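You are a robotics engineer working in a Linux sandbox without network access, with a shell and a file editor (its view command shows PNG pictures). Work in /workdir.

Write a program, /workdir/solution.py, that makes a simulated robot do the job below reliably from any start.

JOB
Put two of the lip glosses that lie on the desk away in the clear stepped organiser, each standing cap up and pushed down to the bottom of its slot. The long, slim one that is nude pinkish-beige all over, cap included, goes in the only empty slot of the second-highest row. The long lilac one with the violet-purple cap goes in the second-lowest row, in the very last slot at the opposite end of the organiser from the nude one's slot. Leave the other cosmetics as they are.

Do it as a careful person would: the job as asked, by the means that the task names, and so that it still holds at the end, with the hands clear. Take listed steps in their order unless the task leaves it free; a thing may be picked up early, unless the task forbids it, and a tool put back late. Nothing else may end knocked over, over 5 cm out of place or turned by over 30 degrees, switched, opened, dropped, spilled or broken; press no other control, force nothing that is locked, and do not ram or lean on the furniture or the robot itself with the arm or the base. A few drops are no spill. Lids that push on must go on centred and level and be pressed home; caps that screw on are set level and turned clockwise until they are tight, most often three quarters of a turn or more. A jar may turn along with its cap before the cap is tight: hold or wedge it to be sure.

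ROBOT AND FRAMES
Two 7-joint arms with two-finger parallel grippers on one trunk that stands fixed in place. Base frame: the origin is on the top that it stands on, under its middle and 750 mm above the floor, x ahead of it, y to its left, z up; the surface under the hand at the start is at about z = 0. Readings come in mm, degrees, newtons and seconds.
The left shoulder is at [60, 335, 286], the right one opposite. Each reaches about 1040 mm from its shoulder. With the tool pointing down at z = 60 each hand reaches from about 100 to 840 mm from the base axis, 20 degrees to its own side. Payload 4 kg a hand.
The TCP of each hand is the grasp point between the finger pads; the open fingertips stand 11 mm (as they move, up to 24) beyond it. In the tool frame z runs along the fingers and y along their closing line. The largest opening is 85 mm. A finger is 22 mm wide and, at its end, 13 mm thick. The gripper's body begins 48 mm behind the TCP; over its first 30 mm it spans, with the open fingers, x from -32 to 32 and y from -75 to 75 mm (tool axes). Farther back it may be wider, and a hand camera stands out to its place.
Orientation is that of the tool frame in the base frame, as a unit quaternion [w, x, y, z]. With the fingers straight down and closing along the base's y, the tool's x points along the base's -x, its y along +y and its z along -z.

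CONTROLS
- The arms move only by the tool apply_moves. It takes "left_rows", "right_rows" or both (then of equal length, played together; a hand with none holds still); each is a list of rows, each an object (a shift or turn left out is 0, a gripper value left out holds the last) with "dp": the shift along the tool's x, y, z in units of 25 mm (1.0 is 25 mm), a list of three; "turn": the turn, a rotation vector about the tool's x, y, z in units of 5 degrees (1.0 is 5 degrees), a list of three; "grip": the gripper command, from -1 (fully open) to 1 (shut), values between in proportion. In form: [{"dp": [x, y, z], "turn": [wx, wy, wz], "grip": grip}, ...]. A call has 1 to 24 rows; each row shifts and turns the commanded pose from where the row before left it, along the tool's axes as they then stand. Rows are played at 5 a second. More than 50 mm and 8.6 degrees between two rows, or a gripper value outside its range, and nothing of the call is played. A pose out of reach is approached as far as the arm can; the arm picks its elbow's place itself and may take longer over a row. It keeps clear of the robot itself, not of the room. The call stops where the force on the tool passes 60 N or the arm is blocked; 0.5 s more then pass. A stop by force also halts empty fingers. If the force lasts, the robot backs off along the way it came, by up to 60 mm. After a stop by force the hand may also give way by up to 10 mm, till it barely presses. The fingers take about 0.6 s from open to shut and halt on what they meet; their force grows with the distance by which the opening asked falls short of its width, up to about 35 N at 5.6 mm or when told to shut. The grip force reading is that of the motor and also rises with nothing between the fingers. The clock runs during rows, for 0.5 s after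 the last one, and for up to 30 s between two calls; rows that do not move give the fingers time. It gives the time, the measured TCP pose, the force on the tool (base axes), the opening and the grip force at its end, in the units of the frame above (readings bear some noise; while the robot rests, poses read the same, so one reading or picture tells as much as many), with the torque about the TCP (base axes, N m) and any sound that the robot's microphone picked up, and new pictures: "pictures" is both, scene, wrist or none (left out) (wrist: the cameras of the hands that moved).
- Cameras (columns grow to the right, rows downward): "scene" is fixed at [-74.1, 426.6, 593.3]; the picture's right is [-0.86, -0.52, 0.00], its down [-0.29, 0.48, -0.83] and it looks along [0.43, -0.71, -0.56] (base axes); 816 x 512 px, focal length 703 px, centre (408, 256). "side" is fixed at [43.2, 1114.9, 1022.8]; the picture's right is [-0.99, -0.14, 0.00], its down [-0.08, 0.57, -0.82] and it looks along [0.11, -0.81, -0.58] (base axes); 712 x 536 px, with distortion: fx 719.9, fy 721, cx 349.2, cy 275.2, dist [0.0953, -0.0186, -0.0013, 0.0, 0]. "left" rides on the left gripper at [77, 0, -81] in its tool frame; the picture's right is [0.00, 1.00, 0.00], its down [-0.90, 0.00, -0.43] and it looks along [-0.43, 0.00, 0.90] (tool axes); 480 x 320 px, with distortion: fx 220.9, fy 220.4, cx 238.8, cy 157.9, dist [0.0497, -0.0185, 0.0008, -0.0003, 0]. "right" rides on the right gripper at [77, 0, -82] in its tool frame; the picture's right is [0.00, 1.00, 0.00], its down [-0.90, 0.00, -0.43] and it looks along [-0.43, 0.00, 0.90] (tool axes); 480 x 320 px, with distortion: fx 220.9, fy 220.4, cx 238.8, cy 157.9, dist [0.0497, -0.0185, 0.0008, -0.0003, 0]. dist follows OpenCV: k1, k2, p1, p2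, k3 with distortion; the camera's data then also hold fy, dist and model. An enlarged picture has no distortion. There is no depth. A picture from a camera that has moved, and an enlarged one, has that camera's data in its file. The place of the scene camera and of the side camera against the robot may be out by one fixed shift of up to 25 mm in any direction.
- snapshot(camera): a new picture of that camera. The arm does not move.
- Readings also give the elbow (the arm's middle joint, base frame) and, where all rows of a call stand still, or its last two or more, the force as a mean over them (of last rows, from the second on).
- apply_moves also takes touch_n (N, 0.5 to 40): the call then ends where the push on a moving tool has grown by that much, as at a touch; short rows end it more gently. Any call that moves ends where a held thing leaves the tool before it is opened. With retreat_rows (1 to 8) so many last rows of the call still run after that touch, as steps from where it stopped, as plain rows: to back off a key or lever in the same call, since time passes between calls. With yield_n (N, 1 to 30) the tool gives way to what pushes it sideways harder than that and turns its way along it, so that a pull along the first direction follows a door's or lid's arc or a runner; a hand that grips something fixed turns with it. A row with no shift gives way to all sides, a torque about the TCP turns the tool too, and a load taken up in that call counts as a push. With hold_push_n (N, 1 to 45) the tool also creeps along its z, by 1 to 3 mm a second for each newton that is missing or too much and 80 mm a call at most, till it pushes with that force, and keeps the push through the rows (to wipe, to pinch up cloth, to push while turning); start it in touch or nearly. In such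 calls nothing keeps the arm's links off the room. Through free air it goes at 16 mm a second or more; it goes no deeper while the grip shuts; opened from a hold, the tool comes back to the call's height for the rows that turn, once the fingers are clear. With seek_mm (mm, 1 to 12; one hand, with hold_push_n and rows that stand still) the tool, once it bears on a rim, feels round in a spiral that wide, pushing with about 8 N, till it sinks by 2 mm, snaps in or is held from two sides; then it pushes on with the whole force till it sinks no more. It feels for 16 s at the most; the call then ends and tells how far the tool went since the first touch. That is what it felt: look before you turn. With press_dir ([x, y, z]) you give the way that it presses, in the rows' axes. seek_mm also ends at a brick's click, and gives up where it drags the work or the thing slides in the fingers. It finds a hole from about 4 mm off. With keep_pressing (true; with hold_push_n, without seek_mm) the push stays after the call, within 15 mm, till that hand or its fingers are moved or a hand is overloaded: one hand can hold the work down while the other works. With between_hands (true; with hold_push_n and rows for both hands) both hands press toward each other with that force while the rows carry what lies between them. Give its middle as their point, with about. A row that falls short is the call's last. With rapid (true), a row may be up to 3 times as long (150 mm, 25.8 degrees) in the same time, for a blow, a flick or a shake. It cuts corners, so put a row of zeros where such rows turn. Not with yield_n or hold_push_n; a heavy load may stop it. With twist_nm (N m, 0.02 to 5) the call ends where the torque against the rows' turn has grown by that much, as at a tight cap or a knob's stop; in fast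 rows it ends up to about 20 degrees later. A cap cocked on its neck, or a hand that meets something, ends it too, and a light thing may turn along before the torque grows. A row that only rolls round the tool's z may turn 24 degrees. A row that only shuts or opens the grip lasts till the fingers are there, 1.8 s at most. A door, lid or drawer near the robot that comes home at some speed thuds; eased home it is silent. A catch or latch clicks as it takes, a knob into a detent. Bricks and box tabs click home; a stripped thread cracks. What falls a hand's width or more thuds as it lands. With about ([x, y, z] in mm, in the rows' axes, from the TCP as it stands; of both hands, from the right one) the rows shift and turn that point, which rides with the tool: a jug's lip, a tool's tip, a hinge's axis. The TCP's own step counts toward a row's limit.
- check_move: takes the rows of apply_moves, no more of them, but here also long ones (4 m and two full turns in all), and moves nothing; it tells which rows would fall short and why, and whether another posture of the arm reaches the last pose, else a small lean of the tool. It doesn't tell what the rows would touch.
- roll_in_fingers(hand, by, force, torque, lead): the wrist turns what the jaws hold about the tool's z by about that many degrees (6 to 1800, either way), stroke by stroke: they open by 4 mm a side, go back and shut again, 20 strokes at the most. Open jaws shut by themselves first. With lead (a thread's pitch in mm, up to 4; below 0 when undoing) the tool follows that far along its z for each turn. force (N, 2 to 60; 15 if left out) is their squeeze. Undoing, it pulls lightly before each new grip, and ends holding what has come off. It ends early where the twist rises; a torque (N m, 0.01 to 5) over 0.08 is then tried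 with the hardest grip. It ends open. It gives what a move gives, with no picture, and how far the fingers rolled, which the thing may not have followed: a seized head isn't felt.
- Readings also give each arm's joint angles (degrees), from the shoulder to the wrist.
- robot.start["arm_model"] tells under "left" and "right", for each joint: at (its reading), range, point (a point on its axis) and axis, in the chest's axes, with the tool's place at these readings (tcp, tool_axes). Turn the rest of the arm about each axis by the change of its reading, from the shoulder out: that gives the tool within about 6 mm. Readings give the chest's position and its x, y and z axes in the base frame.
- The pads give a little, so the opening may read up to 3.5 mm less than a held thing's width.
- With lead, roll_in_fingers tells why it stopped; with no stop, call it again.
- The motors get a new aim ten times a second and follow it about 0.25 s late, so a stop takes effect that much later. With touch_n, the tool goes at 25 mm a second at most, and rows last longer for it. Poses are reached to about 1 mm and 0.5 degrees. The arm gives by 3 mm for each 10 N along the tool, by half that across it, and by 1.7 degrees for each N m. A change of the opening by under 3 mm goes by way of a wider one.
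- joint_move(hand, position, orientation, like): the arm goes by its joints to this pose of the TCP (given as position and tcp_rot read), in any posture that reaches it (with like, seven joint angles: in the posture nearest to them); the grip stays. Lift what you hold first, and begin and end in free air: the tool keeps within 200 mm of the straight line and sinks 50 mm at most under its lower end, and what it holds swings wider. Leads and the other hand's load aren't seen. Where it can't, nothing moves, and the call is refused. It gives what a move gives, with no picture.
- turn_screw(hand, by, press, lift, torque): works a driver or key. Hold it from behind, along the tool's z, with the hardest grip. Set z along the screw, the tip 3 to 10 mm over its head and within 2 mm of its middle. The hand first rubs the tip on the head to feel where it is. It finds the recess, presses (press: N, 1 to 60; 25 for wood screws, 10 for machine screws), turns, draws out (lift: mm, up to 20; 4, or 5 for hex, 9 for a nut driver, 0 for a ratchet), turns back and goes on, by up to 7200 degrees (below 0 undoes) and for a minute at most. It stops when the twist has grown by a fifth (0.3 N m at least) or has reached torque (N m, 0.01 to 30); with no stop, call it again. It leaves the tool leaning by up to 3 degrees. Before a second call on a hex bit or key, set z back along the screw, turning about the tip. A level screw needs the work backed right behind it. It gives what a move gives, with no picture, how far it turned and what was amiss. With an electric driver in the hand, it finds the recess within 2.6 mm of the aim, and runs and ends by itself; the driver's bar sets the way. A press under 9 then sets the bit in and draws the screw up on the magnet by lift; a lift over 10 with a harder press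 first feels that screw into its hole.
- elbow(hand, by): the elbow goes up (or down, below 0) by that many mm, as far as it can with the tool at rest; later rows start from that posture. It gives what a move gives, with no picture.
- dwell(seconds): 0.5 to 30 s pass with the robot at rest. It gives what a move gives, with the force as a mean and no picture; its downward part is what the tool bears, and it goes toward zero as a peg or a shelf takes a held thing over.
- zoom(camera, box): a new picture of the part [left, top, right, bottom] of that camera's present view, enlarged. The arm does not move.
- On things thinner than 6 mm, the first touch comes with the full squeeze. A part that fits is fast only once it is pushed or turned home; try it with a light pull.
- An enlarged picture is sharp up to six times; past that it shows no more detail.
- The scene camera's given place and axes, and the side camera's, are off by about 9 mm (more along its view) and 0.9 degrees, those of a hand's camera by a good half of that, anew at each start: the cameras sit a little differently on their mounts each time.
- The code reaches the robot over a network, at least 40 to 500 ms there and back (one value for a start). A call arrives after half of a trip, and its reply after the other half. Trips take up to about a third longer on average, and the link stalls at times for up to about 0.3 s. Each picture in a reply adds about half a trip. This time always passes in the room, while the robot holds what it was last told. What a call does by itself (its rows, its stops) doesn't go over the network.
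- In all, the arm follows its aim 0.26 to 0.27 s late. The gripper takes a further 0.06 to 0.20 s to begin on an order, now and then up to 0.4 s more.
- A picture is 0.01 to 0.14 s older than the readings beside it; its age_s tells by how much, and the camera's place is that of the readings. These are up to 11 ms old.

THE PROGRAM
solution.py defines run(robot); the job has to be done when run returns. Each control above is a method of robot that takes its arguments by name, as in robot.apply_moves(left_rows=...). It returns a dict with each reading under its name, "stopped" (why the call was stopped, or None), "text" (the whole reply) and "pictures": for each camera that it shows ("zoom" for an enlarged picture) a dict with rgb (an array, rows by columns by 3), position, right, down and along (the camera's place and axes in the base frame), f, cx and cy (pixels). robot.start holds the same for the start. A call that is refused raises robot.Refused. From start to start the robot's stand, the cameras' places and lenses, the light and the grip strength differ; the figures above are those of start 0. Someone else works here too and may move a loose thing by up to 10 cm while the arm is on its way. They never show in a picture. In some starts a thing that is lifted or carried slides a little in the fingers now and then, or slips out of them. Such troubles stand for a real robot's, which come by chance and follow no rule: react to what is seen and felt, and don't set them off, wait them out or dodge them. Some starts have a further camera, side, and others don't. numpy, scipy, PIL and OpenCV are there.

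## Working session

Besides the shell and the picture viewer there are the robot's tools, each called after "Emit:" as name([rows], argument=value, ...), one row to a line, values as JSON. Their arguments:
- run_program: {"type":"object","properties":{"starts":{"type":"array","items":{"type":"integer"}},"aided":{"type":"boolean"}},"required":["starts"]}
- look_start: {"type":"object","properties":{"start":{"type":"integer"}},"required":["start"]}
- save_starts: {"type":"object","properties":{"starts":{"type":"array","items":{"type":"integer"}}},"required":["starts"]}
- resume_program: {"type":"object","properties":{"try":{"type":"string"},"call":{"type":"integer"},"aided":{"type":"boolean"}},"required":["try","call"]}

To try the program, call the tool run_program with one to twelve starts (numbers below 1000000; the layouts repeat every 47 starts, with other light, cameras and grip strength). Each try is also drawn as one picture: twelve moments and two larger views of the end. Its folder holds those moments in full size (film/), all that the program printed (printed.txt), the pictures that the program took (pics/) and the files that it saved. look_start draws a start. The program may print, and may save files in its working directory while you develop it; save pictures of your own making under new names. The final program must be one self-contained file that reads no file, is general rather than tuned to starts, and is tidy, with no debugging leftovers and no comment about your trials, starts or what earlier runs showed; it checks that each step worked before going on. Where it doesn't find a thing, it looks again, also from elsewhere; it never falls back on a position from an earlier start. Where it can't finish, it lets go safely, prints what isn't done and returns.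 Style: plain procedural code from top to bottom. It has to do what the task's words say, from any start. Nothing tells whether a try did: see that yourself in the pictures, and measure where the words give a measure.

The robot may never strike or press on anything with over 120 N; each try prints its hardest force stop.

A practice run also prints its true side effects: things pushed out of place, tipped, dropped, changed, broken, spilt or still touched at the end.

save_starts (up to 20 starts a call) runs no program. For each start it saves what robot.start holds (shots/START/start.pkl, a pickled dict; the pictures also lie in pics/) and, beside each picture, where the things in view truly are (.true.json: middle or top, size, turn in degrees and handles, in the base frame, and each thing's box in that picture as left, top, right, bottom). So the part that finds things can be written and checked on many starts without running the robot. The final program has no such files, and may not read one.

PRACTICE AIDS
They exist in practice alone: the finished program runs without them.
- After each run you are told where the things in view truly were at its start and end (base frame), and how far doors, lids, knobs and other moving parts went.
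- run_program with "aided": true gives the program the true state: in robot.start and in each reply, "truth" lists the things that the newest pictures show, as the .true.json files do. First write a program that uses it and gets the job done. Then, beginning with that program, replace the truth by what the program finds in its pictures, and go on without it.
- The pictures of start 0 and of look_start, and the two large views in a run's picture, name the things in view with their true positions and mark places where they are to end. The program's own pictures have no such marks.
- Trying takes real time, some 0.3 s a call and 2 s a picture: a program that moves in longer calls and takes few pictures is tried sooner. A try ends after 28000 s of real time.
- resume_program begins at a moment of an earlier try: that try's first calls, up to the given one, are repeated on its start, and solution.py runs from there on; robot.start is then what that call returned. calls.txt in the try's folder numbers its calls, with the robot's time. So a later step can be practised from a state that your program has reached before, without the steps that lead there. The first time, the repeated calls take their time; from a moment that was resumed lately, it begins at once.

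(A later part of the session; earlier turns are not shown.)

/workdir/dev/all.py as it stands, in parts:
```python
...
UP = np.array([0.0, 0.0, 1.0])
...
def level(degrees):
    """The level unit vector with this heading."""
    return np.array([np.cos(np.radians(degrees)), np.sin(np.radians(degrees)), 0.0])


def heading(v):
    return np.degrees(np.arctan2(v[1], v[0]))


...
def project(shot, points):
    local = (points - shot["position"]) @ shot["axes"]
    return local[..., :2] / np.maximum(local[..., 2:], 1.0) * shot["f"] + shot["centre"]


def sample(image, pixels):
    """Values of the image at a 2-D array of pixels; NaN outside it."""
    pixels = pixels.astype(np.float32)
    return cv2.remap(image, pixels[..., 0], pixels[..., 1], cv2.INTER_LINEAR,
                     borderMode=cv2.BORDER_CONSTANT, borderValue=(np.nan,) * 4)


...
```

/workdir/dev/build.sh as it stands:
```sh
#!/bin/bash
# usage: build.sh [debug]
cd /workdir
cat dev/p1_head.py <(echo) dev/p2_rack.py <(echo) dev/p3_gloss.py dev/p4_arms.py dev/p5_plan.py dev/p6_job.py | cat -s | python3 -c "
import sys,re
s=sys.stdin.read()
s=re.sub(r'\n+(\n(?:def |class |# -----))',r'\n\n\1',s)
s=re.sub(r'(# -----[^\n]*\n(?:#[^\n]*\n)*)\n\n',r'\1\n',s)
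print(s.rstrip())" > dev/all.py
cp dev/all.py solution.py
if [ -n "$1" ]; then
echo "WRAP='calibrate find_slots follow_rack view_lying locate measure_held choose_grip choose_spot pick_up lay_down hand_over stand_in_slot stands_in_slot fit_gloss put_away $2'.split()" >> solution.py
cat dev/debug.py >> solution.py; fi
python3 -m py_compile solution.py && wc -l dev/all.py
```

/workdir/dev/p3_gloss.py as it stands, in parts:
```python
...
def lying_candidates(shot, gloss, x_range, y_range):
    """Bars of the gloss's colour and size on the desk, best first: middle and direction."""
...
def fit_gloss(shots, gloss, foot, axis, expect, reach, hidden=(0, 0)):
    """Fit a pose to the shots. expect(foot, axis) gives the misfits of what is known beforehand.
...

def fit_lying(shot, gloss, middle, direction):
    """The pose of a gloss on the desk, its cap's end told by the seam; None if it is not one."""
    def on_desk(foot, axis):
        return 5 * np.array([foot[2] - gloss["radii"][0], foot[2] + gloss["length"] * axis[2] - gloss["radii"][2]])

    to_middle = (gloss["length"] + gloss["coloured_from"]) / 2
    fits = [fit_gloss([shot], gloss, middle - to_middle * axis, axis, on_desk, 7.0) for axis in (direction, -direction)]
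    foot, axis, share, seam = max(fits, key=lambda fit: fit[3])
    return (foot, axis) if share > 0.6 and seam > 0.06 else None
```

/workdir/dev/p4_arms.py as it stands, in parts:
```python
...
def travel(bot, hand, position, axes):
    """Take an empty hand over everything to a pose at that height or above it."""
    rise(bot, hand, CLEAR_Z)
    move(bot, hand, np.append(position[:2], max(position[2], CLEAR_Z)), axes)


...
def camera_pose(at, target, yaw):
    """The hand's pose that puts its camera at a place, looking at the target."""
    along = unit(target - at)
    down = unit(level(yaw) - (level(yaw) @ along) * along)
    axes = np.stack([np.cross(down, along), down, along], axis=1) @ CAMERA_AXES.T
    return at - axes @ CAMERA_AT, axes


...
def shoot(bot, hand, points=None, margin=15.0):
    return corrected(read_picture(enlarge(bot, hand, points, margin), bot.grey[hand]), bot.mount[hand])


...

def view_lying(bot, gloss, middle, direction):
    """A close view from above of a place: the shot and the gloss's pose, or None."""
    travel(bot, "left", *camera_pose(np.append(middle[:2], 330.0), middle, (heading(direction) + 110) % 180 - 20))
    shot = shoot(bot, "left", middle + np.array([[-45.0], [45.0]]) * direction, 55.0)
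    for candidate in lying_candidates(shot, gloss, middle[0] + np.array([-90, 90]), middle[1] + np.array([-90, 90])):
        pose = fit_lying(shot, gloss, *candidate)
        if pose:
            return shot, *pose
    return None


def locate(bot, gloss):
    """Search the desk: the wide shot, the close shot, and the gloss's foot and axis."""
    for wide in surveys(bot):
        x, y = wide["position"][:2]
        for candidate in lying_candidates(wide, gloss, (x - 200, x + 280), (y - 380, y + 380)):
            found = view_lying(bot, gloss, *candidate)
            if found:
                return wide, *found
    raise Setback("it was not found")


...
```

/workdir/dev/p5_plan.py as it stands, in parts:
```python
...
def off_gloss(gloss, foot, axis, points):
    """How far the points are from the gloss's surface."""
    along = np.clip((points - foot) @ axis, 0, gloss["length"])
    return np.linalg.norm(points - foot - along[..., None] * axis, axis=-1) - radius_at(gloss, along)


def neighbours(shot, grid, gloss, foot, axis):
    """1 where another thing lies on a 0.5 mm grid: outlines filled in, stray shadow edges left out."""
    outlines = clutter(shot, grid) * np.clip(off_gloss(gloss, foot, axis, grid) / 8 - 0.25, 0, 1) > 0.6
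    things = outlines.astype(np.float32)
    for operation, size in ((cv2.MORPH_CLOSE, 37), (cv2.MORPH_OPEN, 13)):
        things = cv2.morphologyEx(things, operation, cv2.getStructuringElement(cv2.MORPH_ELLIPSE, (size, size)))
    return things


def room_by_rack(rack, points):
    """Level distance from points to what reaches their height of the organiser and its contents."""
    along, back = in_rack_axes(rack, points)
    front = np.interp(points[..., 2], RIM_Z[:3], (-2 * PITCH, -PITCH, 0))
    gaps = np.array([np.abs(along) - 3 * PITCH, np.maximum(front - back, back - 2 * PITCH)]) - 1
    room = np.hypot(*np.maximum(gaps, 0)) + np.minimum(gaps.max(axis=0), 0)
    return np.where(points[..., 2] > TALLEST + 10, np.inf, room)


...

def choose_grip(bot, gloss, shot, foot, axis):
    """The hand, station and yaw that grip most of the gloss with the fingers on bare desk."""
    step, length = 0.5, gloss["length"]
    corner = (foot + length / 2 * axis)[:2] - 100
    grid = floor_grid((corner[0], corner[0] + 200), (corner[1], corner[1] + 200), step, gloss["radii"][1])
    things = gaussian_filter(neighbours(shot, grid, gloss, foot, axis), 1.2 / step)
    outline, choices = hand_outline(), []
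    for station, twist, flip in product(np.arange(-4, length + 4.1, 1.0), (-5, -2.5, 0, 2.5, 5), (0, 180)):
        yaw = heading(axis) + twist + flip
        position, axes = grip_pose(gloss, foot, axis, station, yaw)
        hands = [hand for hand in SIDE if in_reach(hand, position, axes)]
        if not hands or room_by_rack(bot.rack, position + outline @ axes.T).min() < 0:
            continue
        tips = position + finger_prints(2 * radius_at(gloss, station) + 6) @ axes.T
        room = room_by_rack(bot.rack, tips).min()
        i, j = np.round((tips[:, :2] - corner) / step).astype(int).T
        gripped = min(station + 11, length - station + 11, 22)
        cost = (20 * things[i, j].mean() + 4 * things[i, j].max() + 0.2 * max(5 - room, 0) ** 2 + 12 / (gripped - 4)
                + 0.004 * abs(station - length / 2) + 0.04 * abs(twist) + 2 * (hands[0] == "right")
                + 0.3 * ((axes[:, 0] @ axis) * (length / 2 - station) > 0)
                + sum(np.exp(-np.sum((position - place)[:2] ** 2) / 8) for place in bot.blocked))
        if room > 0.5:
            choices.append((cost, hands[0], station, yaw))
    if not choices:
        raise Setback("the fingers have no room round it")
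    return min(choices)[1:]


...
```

View /workdir/pics/m.png

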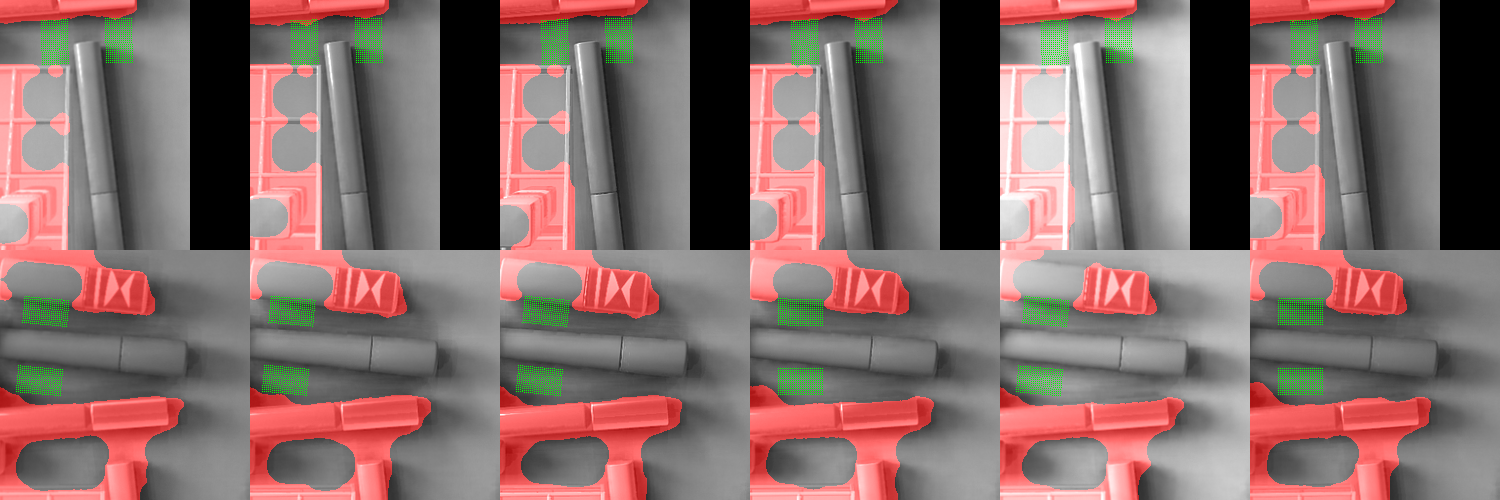

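```bash
cd /workdir; python3 - <<'E'
s=open('dev/p5_plan.py').read()
old=s[s.index("def neighbours("):s.index("def room_by_rack(")]
s=s.replace(old,'''def raised(shots, grid):
    """0 to 1 over a 0.5 mm grid on the desk: how much two views differ. Flat shadows don't."""
    a, b = (np.dstack([sample(shot["light"], project(shot, grid)), 2 * sample(shot["tint"], project(shot, grid))])
            for shot in shots)
    difference = gaussian_filter(np.nan_to_num(a - b), (1.5, 1.5, 0))
    shading = np.median(difference, axis=(0, 1))
    for sigma, width in ((50, 0.15), (25, 0.06), (16, 0.04)):
        flat = np.exp(-((difference - shading) ** 2).sum(axis=2, keepdims=True) / width ** 2) + 1e-6
        shading = gaussian_filter(flat * difference, (sigma, sigma, 0)) / gaussian_filter(flat, (sigma, sigma, 0))
    return np.clip((np.linalg.norm(difference - shading, axis=2) - 0.06) / 0.08, 0, 1)


''')
s=s.replace("    things = gaussian_filter(neighbours(shot, grid, gloss, foot, axis), 1.2 / step)\n",
"    beside = off_gloss(gloss, foot, axis, grid + gloss[\"radii\"][1] * UP) > 4\n    things = gaussian_filter(raised(shots, grid) * beside, 1.2 / step)\n")
s=s.replace('''corner[1] + 200), step, gloss["radii"][1])''','''corner[1] + 200), step, 0.0)''')
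s=s.replace("def choose_grip(bot, gloss, shot,","def choose_grip(bot, gloss, shots,")
open('dev/p5_plan.py','w').write(s)
s=open('dev/p4_arms.py').read()
old=s[s.index("def view_lying("):s.index("def locate(")]
s=s.replace(old,'''def view_lying(bot, gloss, middle, direction):
    """Two close views of a place, from either side: the shots and the gloss's pose, or None."""
    yaw, shots = (heading(direction) + 110) % 180 - 20, []
    for aside in (-40, 40):
        at = np.append(middle[:2], 325.0) + aside * level(yaw + 90) - 20 * level(yaw)
        travel(bot, "left", *camera_pose(at, middle, yaw))
        shots.append(shoot(bot, "left", middle + np.array([[-45.0], [45.0]]) * direction, 55.0))
    for candidate in lying_candidates(shots[1], gloss, middle[0] + np.array([-90, 90]), middle[1] + np.array([-90, 90])):
        pose = fit_lying(shots, gloss, *candidate)
        if pose:
            return shots, *pose
    return None


''')
open('dev/p4_arms.py','w').write(s)
s=open('dev/p3_gloss.py').read()
s=s.replace("def fit_lying(shot,","def fit_lying(shots,").replace("fit_gloss([shot], gloss, middle","fit_gloss(shots, gloss, middle")
open('dev/p3_gloss.py','w').write(s)
E
dev/build.sh debug
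```

```text
937 dev/all.py
```

Emit:
run_program(starts=[0], aided=true)

```text
start 0: the program ran to its end; ended at 141 s after 86 calls; force stops 0; side effects: gloss nude/cap is still touched; picture: runs/007_start0/film.png
truly, at the start (base frame, mm): slim nude lip gloss middle [364.0, 26.0, 7.0], turned -83.0 degrees; third row sixth slot top [402.0, -129.0, 16.0], turned -89.0 degrees; lilac lip gloss middle [266.0, -5.0, 8.0], turned -6.0 degrees; second row first slot top [375.0, 0.0, 8.0], turned -89.0 degrees; grey-blue glasses sleeve middle [593.0, -345.0, 122.0], turned -90.0 degrees; beige square lip gloss wand middle [427.0, 0.0, 103.0], turned -90.0 degrees; black sunglasses middle [548.0, -381.0, 94.0], turned -98.0 degrees; small wire sunglasses middle [528.0, -331.0, 65.0], turned -90.0 degrees; pale pink basket left handle middle [569.0, -290.0, 79.0], turned to -0.0 degrees (shut 0.0, open 104.0); brick-red lip gloss wand middle [428.0, -130.0, 95.0], turned -90.0 degrees; plum lip gloss wand middle [427.0, -22.0, 103.0], turned -90.0 degrees; square dusty pink lip gloss wand middle [401.0, -1.0, 79.0], turned -90.0 degrees; dark teal lip gloss wand middle [427.0, -47.0, 103.0], turned -90.0 degrees; pale pink basket right handle middle [569.0, -401.0, 79.0], turned to -0.0 degrees (shut 0.0, open 104.0); blue tissue pack middle [556.0, -302.0, 35.0], turned -89.0 degrees; lens wipe box middle [544.0, -325.0, 32.0], turned -90.0 degrees
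truly, at the end (base frame, mm): slim nude lip gloss middle [362.0, -130.0, 127.0], turned -180.0 degrees; third row sixth slot top [402.0, -129.0, 16.0], turned -89.0 degrees; lilac lip gloss middle [266.0, -5.0, 8.0], turned -6.0 degrees; second row first slot top [375.0, 0.0, 8.0], turned -89.0 degrees; slim nude lip gloss wand middle [363.0, -129.0, 156.0], turned -180.0 degrees; brick-red lip gloss wand middle [428.0, -130.0, 95.0], turned -90.0 degrees; beige square lip gloss wand middle [426.0, 0.0, 103.0], turned -90.0 degrees; pink rosette lip gloss wand middle [427.0, -74.0, 102.0], turned -90.0 degrees; pink pearl lip gloss wand middle [402.0, -105.0, 77.0], turned -90.0 degrees; black-capped terracotta lip gloss wand middle [402.0, -82.0, 78.0], turned -90.0 degrees; plum lip gloss wand middle [427.0, -22.0, 103.0], turned -90.0 degrees; dove-topped lip gloss wand middle [428.0, -104.0, 93.0], turned -90.0 degrees; square dusty pink lip gloss wand middle [401.0, -1.0, 79.0], turned -90.0 degrees; dark teal lip gloss wand middle [427.0, -47.0, 103.0], turned -90.0 degrees; black-capped rosewood lip gloss wand middle [401.0, -56.0, 78.0], turned -90.0 degrees; square mauve-pink lip gloss wand middle [401.0, -27.0, 78.0], turned -90.0 degrees
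truly, parts that move: pale pink basket left handle turns from 0 (shut) to 104 (open) degrees: -0 at the start, -0 to -0 on the way, -0 at the end; pale pink basket right handle turns from 0 (shut) to 104 (open) degrees: -0 at the start, -0 to -0 on the way, -0 at the end; grey-blue click pen button slides from 0 (shut) to 5 (open) mm: -0 at the start, -0 to -0 on the way, -0 at the end; white and lime pen button slides from 0 (shut) to 5 (open) mm: -0 at the start, -0 to -0 on the way, -0 at the end; powder compact lid turns from 0 (shut) to 100 (open) degrees: 0.1 at the start, 0.1 to 0.1 on the way, 0.1 at the end
nude gloss: it is not to be seen in the fingers
```

```bash
cd /workdir; cat > dev/lg.sh <<'E'
#!/bin/bash
# lg.sh RUN [from] [to] : compact log
awk -v a=${2:-0} -v b=${3:-9999} '$1>=a && $1<=b' /workdir/runs/$1/log.txt | sed -E 's/ \| second ro[^#]*//; s/slim nude/N/; s/lilac lip/L/; s/\.0([],])/\1/g; s/ +/ /g; s/\[ /[/g; s/\. / /g; s/\.\]/]/g' | cut -c1-${W:-190}
E
chmod +x dev/lg.sh; dev/lg.sh 007_start0 | grep -v ' q \[' ; dev/lg.sh 007_start0 30 | grep ' q \[' | sed -E 's/\| L[^#]*//; s/q \[[^]]*\]//'
```

```text
 11 17.9 > calibrate = (shot, shot, shot, shot) [1.4s] rack [387.3 -64.9 0.7] mount [1.3 -2.6 8.6 0.2 -1.1 0.1] [0 0 0 0 0 0] {'left': array([-0., 0], dtype=float32), 'right': (0, 0)}
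 20 35.2 > calibrate = (shot, shot, shot, shot) [1.5s] rack [387.7 -64.6 0.7] mount [1.3 -2.6 8.6 0.2 -1.1 0.1] [-4.2 -7.5 -1 -0.3 1.4 -0.3] {'left': array([-0., 0], dtype=float32), 'right':
 20 35.2 > find_slots = ((5, 2), (0, 1)) [5.5s]
 23 42.1 > follow_rack = True [0.1s] rack [387.4 -64.9 0.7]
 29 51.7 > fit_gloss = ([320.2 21.1 6.6], [0.994 0.113 0 ], 1.00, 0.27) [0.1s]
 29 51.7 > fit_gloss = ([440.6 34.7 6.6], [-0.994 -0.112 -0 ], 1.00, 0.01) [0.1s]
 29 51.7 > view_lying = ((shot, shot), [320.2 21.1 6.6], [0.994 0.113 0 ]) [0.6s]
 29 51.7 > locate = (shot, (shot, shot), [320.2 21.1 6.6], [0.994 0.113 0 ]) [2.3s]
 29 51.7 > choose_grip = (left, -2.00, 1.46) [1.0s]
 29 51.7 > choose_spot = [360 220 0] [0.1s]
 36 64.0 > fit_gloss = ([320.9 21 6.6], [0.994 0.113 0 ], 1.00, 0.14) [0.0s]
 41 72.7 > pick_up = ([-0.9 0 18 ], [-1 0 -0]) [0.1s]
 45 79.7 > lay_down = None [0.0s]
 50 87.4 > fit_gloss = ([299.3 219.7 6.6], [1 0.026 0 ], 1.00, 0.34) [0.1s]
 50 87.4 > fit_gloss = ([420.1 222.8 6.5], [-1 -0.026 0 ], 1.00, 0.01) [0.1s]
 50 87.4 > view_lying = ((shot, shot), [299.3 219.7 6.6], [1 0.026 0 ]) [0.5s]
 57 98.1 > fit_gloss = ([299.3 218.9 6.6], [1 0.027 0 ], 1.00, 0.43) [0.0s]
 62 106.8 > pick_up = ([-56 -0 18.3], [1 0 -0]) [0.1s]
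 68 117.6 > fit_gloss = ([359.5 275.5 54.3], [-0.003 -0.703 0.711], 1.00, 0.06) [0.1s]
 68 117.6 > measure_held = ([-72.3 0.2 18.3], [1 0.005 -0.007]) [0.1s]
 77 130.2 > hand_over = ([0 0 129], [-0 -0 -1]) [0.2s]
 79 133.0 > follow_rack = True [0.1s] rack [387.7 -64.9 0.9]
 81 135.6 > follow_rack = True [0.1s] rack [387.2 -65 0.8]
 86 140.3 > fit_gloss = ([361.5 -129.6 67.1], [0.008 0.002 1 ], 0.91, 0.01) [0.1s]
 86 140.3 ! measure_held SETBACK it is not to be seen in the fingers
 86 140.3 ! stand_in_slot SETBACK it is not to be seen in the fingers
 86 140.3 ! put_away SETBACK it is not to be seen in the fingers
 30 57.7  l 18 [317.9 19.8 208.9] w 85.1 F [0.2 0.2 -0.1]  # N [364, 26, 7] y-83.0 t90 ## 
 31 59.0  l 1 [317.9 19.8 208.8] w 18.7 F [-0.4 0.2 1 ]  # N [364, 26, 7] y-83.0 t90 ## 
 32 61.0  l 7 [319.5 21.3 71.6] w 18.7 F [0.7 0.2 -0.4]  # N [364, 26, 7] y-83.0 t90 ## 
 33 62.0  l 2 [318.6 20.8 69.3] w 18.7 F [-0.1 -0.7 -0.5]  # N [364, 26, 7] y-83.0 t90 ## 
 34 63.0  l 2 [318.7 20.8 71.6] w 18.7 F [0.3 -0.9 -0.4]  # N [364, 26, 7] y-83.0 t90 ## 
 35 64.0  l 2 [317.6 20.4 70.2] w 18.7 F [1.1 0 0.1]  # N [364, 26, 7] y-83.0 t90 ## 
 37 66.4  l 8 [318.2 21.6 49.4] w 18.7 F [0.5 0 0.6]  # N [364, 26, 7] y-83.0 t90 ## 
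 38 68.0  l 5 [317.8 21.6 38.3] w 18.7 F [-0.5 -0.7 -0.5]  # N [364, 26, 7] y-83.0 t90 ## 
 39 69.8  l 6 [319.3 19.2 24.6] w 18.7 F [-0.4 -0.3 -0.6]  # N [364, 26, 7] y-83.0 t90 ## 
 40 71.2  l 2 [319.2 19.2 24.6] w 13.1 F [-0.1 -1.1 0.2]  # N [365, 22, 7] y-87.0 t90 ## 
 41 72.7  l 5 [318.5 21 60.5] w 13.1 F [0.2 0.2 -0.2]  # N [364, 23, 42] y-87.0 t91 ## 
 42 75.1  l 9 [300.1 219.2 60.4] w 13.1 F [0.6 -0.3 0 ]  # N [345, 221, 42] y-87.0 t91 ## 
 43 76.1  l 2 [299.6 219.9 59.8] w 13.1 F [0.3 0.8 -0.5]  # N [345, 221, 42] y-88.0 t90 ## 
 44 78.7  l 10 [298.4 219.9 25.8] w 13.1 F [-0.6 -0.4 0 ]  # N [344, 221, 8] y-88.0 t90 ## 
 45 79.7  l 1 [298.1 219.5 26 ] w 24.8 F [0.3 -0.4 0.3]  # N [343, 221, 7] y-88.0 t90 ## 
 46 81.5  l 6 [298.4 219.1 206.4] w 24.8 F [0.5 0.1 -0.1]  # N [343, 221, 7] y-88.0 t90 ## 
 47 85.7  l 18 [387.6 241.7 225.1] w 24.8 F [-0.3 0.4 0.4]  # N [343, 221, 7] y-88.0 t90 ## 
 49 87.4  l 4 [332.4 240 222.1] w 24.8 F [-0.3 0.1 -0.6]  # N [343, 221, 7] y-88.0 t90 ## 
 51 92.2  l 18 [354.3 220.9 208.7] w 24.8 F [-0.3 -0.7 0.6]  # N [343, 221, 7] y-88.0 t90 ## 
 52 93.2  l 1 [354.3 220.8 208.7] w 18.9 F [-0.8 0.1 -0.2]  # N [343, 221, 7] y-88.0 t90 ## 
 53 95.1  l 7 [355.7 220.7 70.8] w 18.9 F [-0.4 -0.1 -0.4]  # N [343, 221, 7] y-88.0 t90 ## 
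 54 96.1  l 2 [353.2 221.9 70.6] w 18.9 F [0 0.8 -0.4]  # N [343, 221, 7] y-88.0 t90 ## 
 55 97.1  l 2 [354 220.3 70.7] w 18.9 F [0.8 0.2 -0.1]  # N [343, 221, 7] y-88.0 t90 ## 
 56 98.1  l 2 [354.5 222.1 70.9] w 18.9 F [0.9 0.2 -0.8]  # N [343, 221, 7] y-88.0 t90 ## 
 58 100.7  l 9 [354.7 220.8 49 ] w 18.9 F [0 0.6 -0.4]  # N [343, 221, 7] y-88.0 t90 ## 
 59 102.2  l 5 [352.4 222 39 ] w 18.9 F [0.1 0 0.2]  # N [343, 221, 7] y-88.0 t90 ## 
 60 104.0  l 6 [354.9 220.1 24.6] w 18.9 F [0.5 -0.2 0.3]  # N [343, 221, 7] y-88.0 t90 ## 
 61 105.2  l 2 [355.4 220.5 24.8] w 13.3 F [-0.1 1 0.3]  # N [343, 220, 7] y-88.0 t90 ## 
 62 106.8  l 5 [354.8 218.8 61.4] w 13.3 F [-0.7 0.1 -0.5]  # N [342, 218, 43] y-89.0 t89 ## 
 63 111.6  l 21 [360 236.9 118.3] w 13.3 F [0.8 0 -0.6]  # N [360, 233, 97] y179.0 t45 ## 
 64 114.8  r 13 [354.8 72.3 256.7] w 85.1 F [0.1 -0.3 0.9]  # N [360, 233, 97] y179.0 t45 ## 
 65 116.0  r 1 [354.9 72.1 256.6] w 29.6 F [0.7 -0.3 0.8]  # N [360, 233, 97] y179.0 t45 ## 
 66 117.6  r 5 [362.9 131.3 200.6] w 29.6 F [0.3 -0.3 0.1]  # N [360, 233, 97] y179.0 t45 ## 
 69 119.5  r 5 [359.6 164.8 167.9] w 29.6 F [0.6 -0.4 -0.3]  # N [360, 233, 97] y179.0 t45 ## 
 70 120.5  r 2 [359.2 163.1 166.4] w 29.6 F [0.3 -0.9 0 ]  # N [360, 233, 97] y179.0 t45 ## 
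 71 121.5  r 2 [359.1 163 167.7] w 29.6 F [0.2 -0.3 -0.6]  # N [360, 233, 97] y179.0 t45 ## 
 72 123.8  r 9 [360.6 184.4 145.7] w 29.6 F [-0.5 -0.4 0.5]  # N [360, 233, 97] y179.0 t45 ## 
 73 124.8  r 2 [358.7 184.7 145.7] w 29.6 F [-0.9 0.9 0.2]  # N [360, 233, 97] y179.0 t45 ## 
 74 125.8  r 2 [358.6 184.7 145.6] w 29.6 F [0.6 0.3 -0.2]  # N [360, 233, 97] y179.0 t45 ## 
 75 127.0  r 2 [359.4 184.2 146 ] w 13.1 F [0.7 -0.1 0.2]  # N [360, 233, 97] y180.0 t45 ## 
 76 128.2  l 1 [360 236.8 118.2] w 29.0 F [-0.3 0.4 -0.7]  # N [360, 233, 97] y180.0 t45 ## 
 77 130.2  l 7 [359.6 314.7 195.4] w 29.0 F [0.3 0.3 -0.2]  # N [360, 233, 97] y180.0 t45 ## 
 78 133.0  r 11 [357.8 51.2 195.3] w 13.1 F [0.4 -0.6 0.3]  # N [358, 52, 126] y-180.0 t0 ## 
 80 135.6  r 9 [362.5 -129.5 196.3] w 13.1 F [1 0.7 0.4]  # N [362, -130, 127] y-180.0 t1 ## 
 82 136.7  l 2 [360.5 314 209.8] w 29.0 F [0.2 0.1 0.3]  # N [362, -130, 127] y-180.0 t1 ## 
 83 139.1  l 9 [361.5 24.8 213.1] w 29.0 F [0.2 0 0.3]  # N [362, -130, 127] y-180.0 t1 ## 
 84 140.3  l 1 [361.4 24.9 213 ] w 84.9 F [0 -1.1 -0.4]  # N [362, -130, 127] y-180.0 t1 ## 
```

View /workdir/runs/007_start0/film.png

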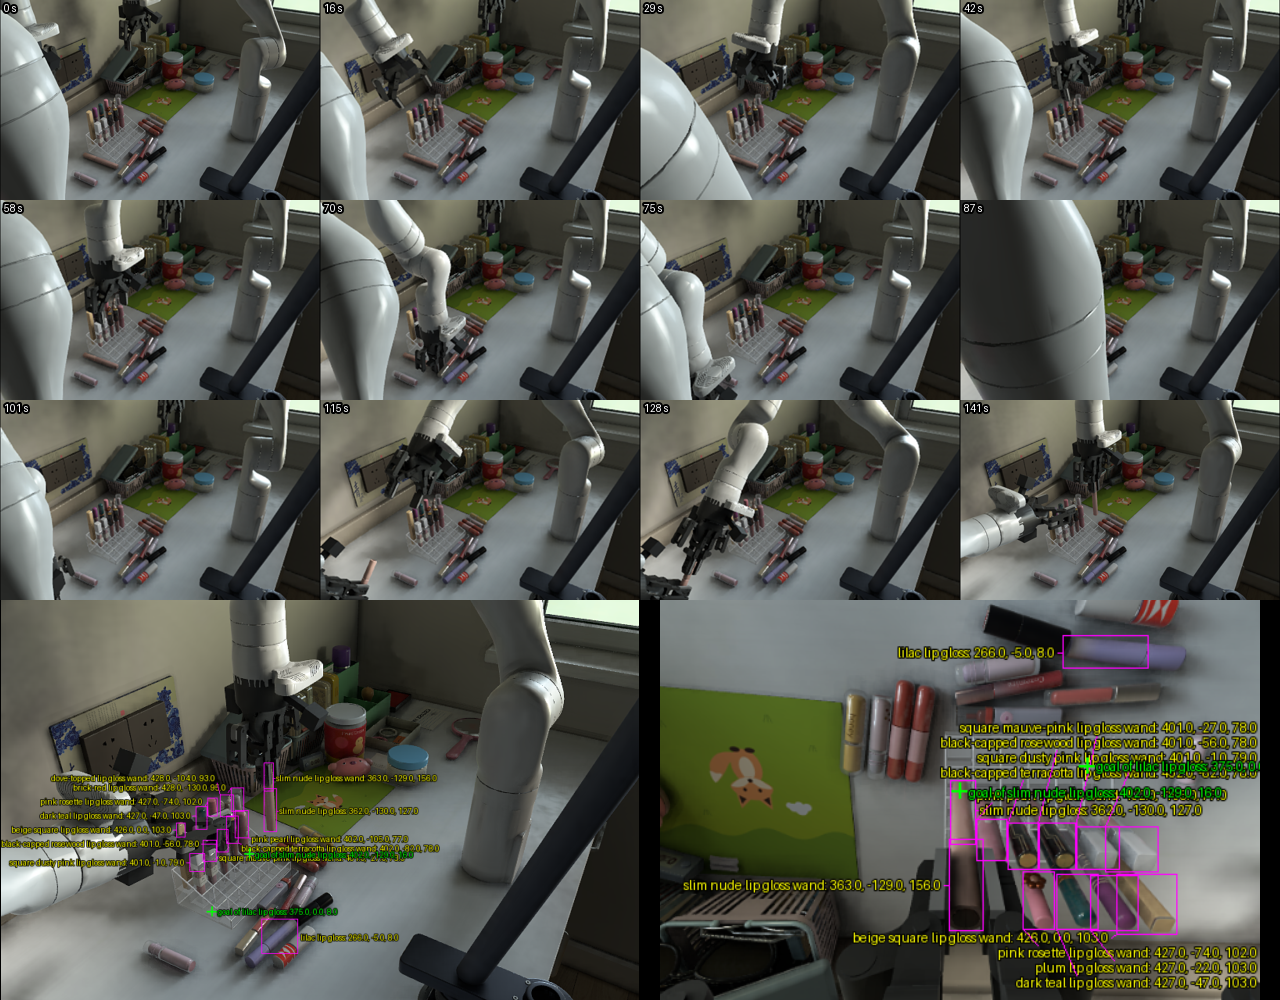

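```bash
cd /workdir; cat > dev/show.py <<'E'
import sys,pickle,numpy as np
from PIL import Image, ImageDraw
run=sys.argv[1]; ns=[int(a) for a in sys.argv[2:]]
S={s[0]:s for s in pickle.load(open(f'/workdir/runs/{run}/shots.pkl','rb'))}
if not ns: print(list(S)); sys.exit()
c=min(len(ns),3 if len(ns)!=4 else 2); W=Image.new('RGB',(480*c,320*((len(ns)+c-1)//c)))
for i,n in enumerate(ns):
    a=S[n][2]['rgb'].astype(float); a=(a*min(2.5,220/np.percentile(a,98))).clip(0,255).astype(np.uint8)
    im=Image.fromarray(a); ImageDraw.Draw(im).text((3,3),f"{n} {S[n][1]['camera']} f={S[n][2]['f']:.0f}",fill=(255,255,0)); W.paste(im,(i%c*480,i//c*320))
W.save('/workdir/pics/m.png')
E
python3 dev/show.py 007_start0; python3 dev/show.py 007_start0 67 68 85 86 36 57
```

```text
[3, 5, 7, 9, 11, 14, 16, 18, 20, 23, 25, 27, 29, 36, 48, 50, 57, 67, 68, 79, 81, 85, 86]
```

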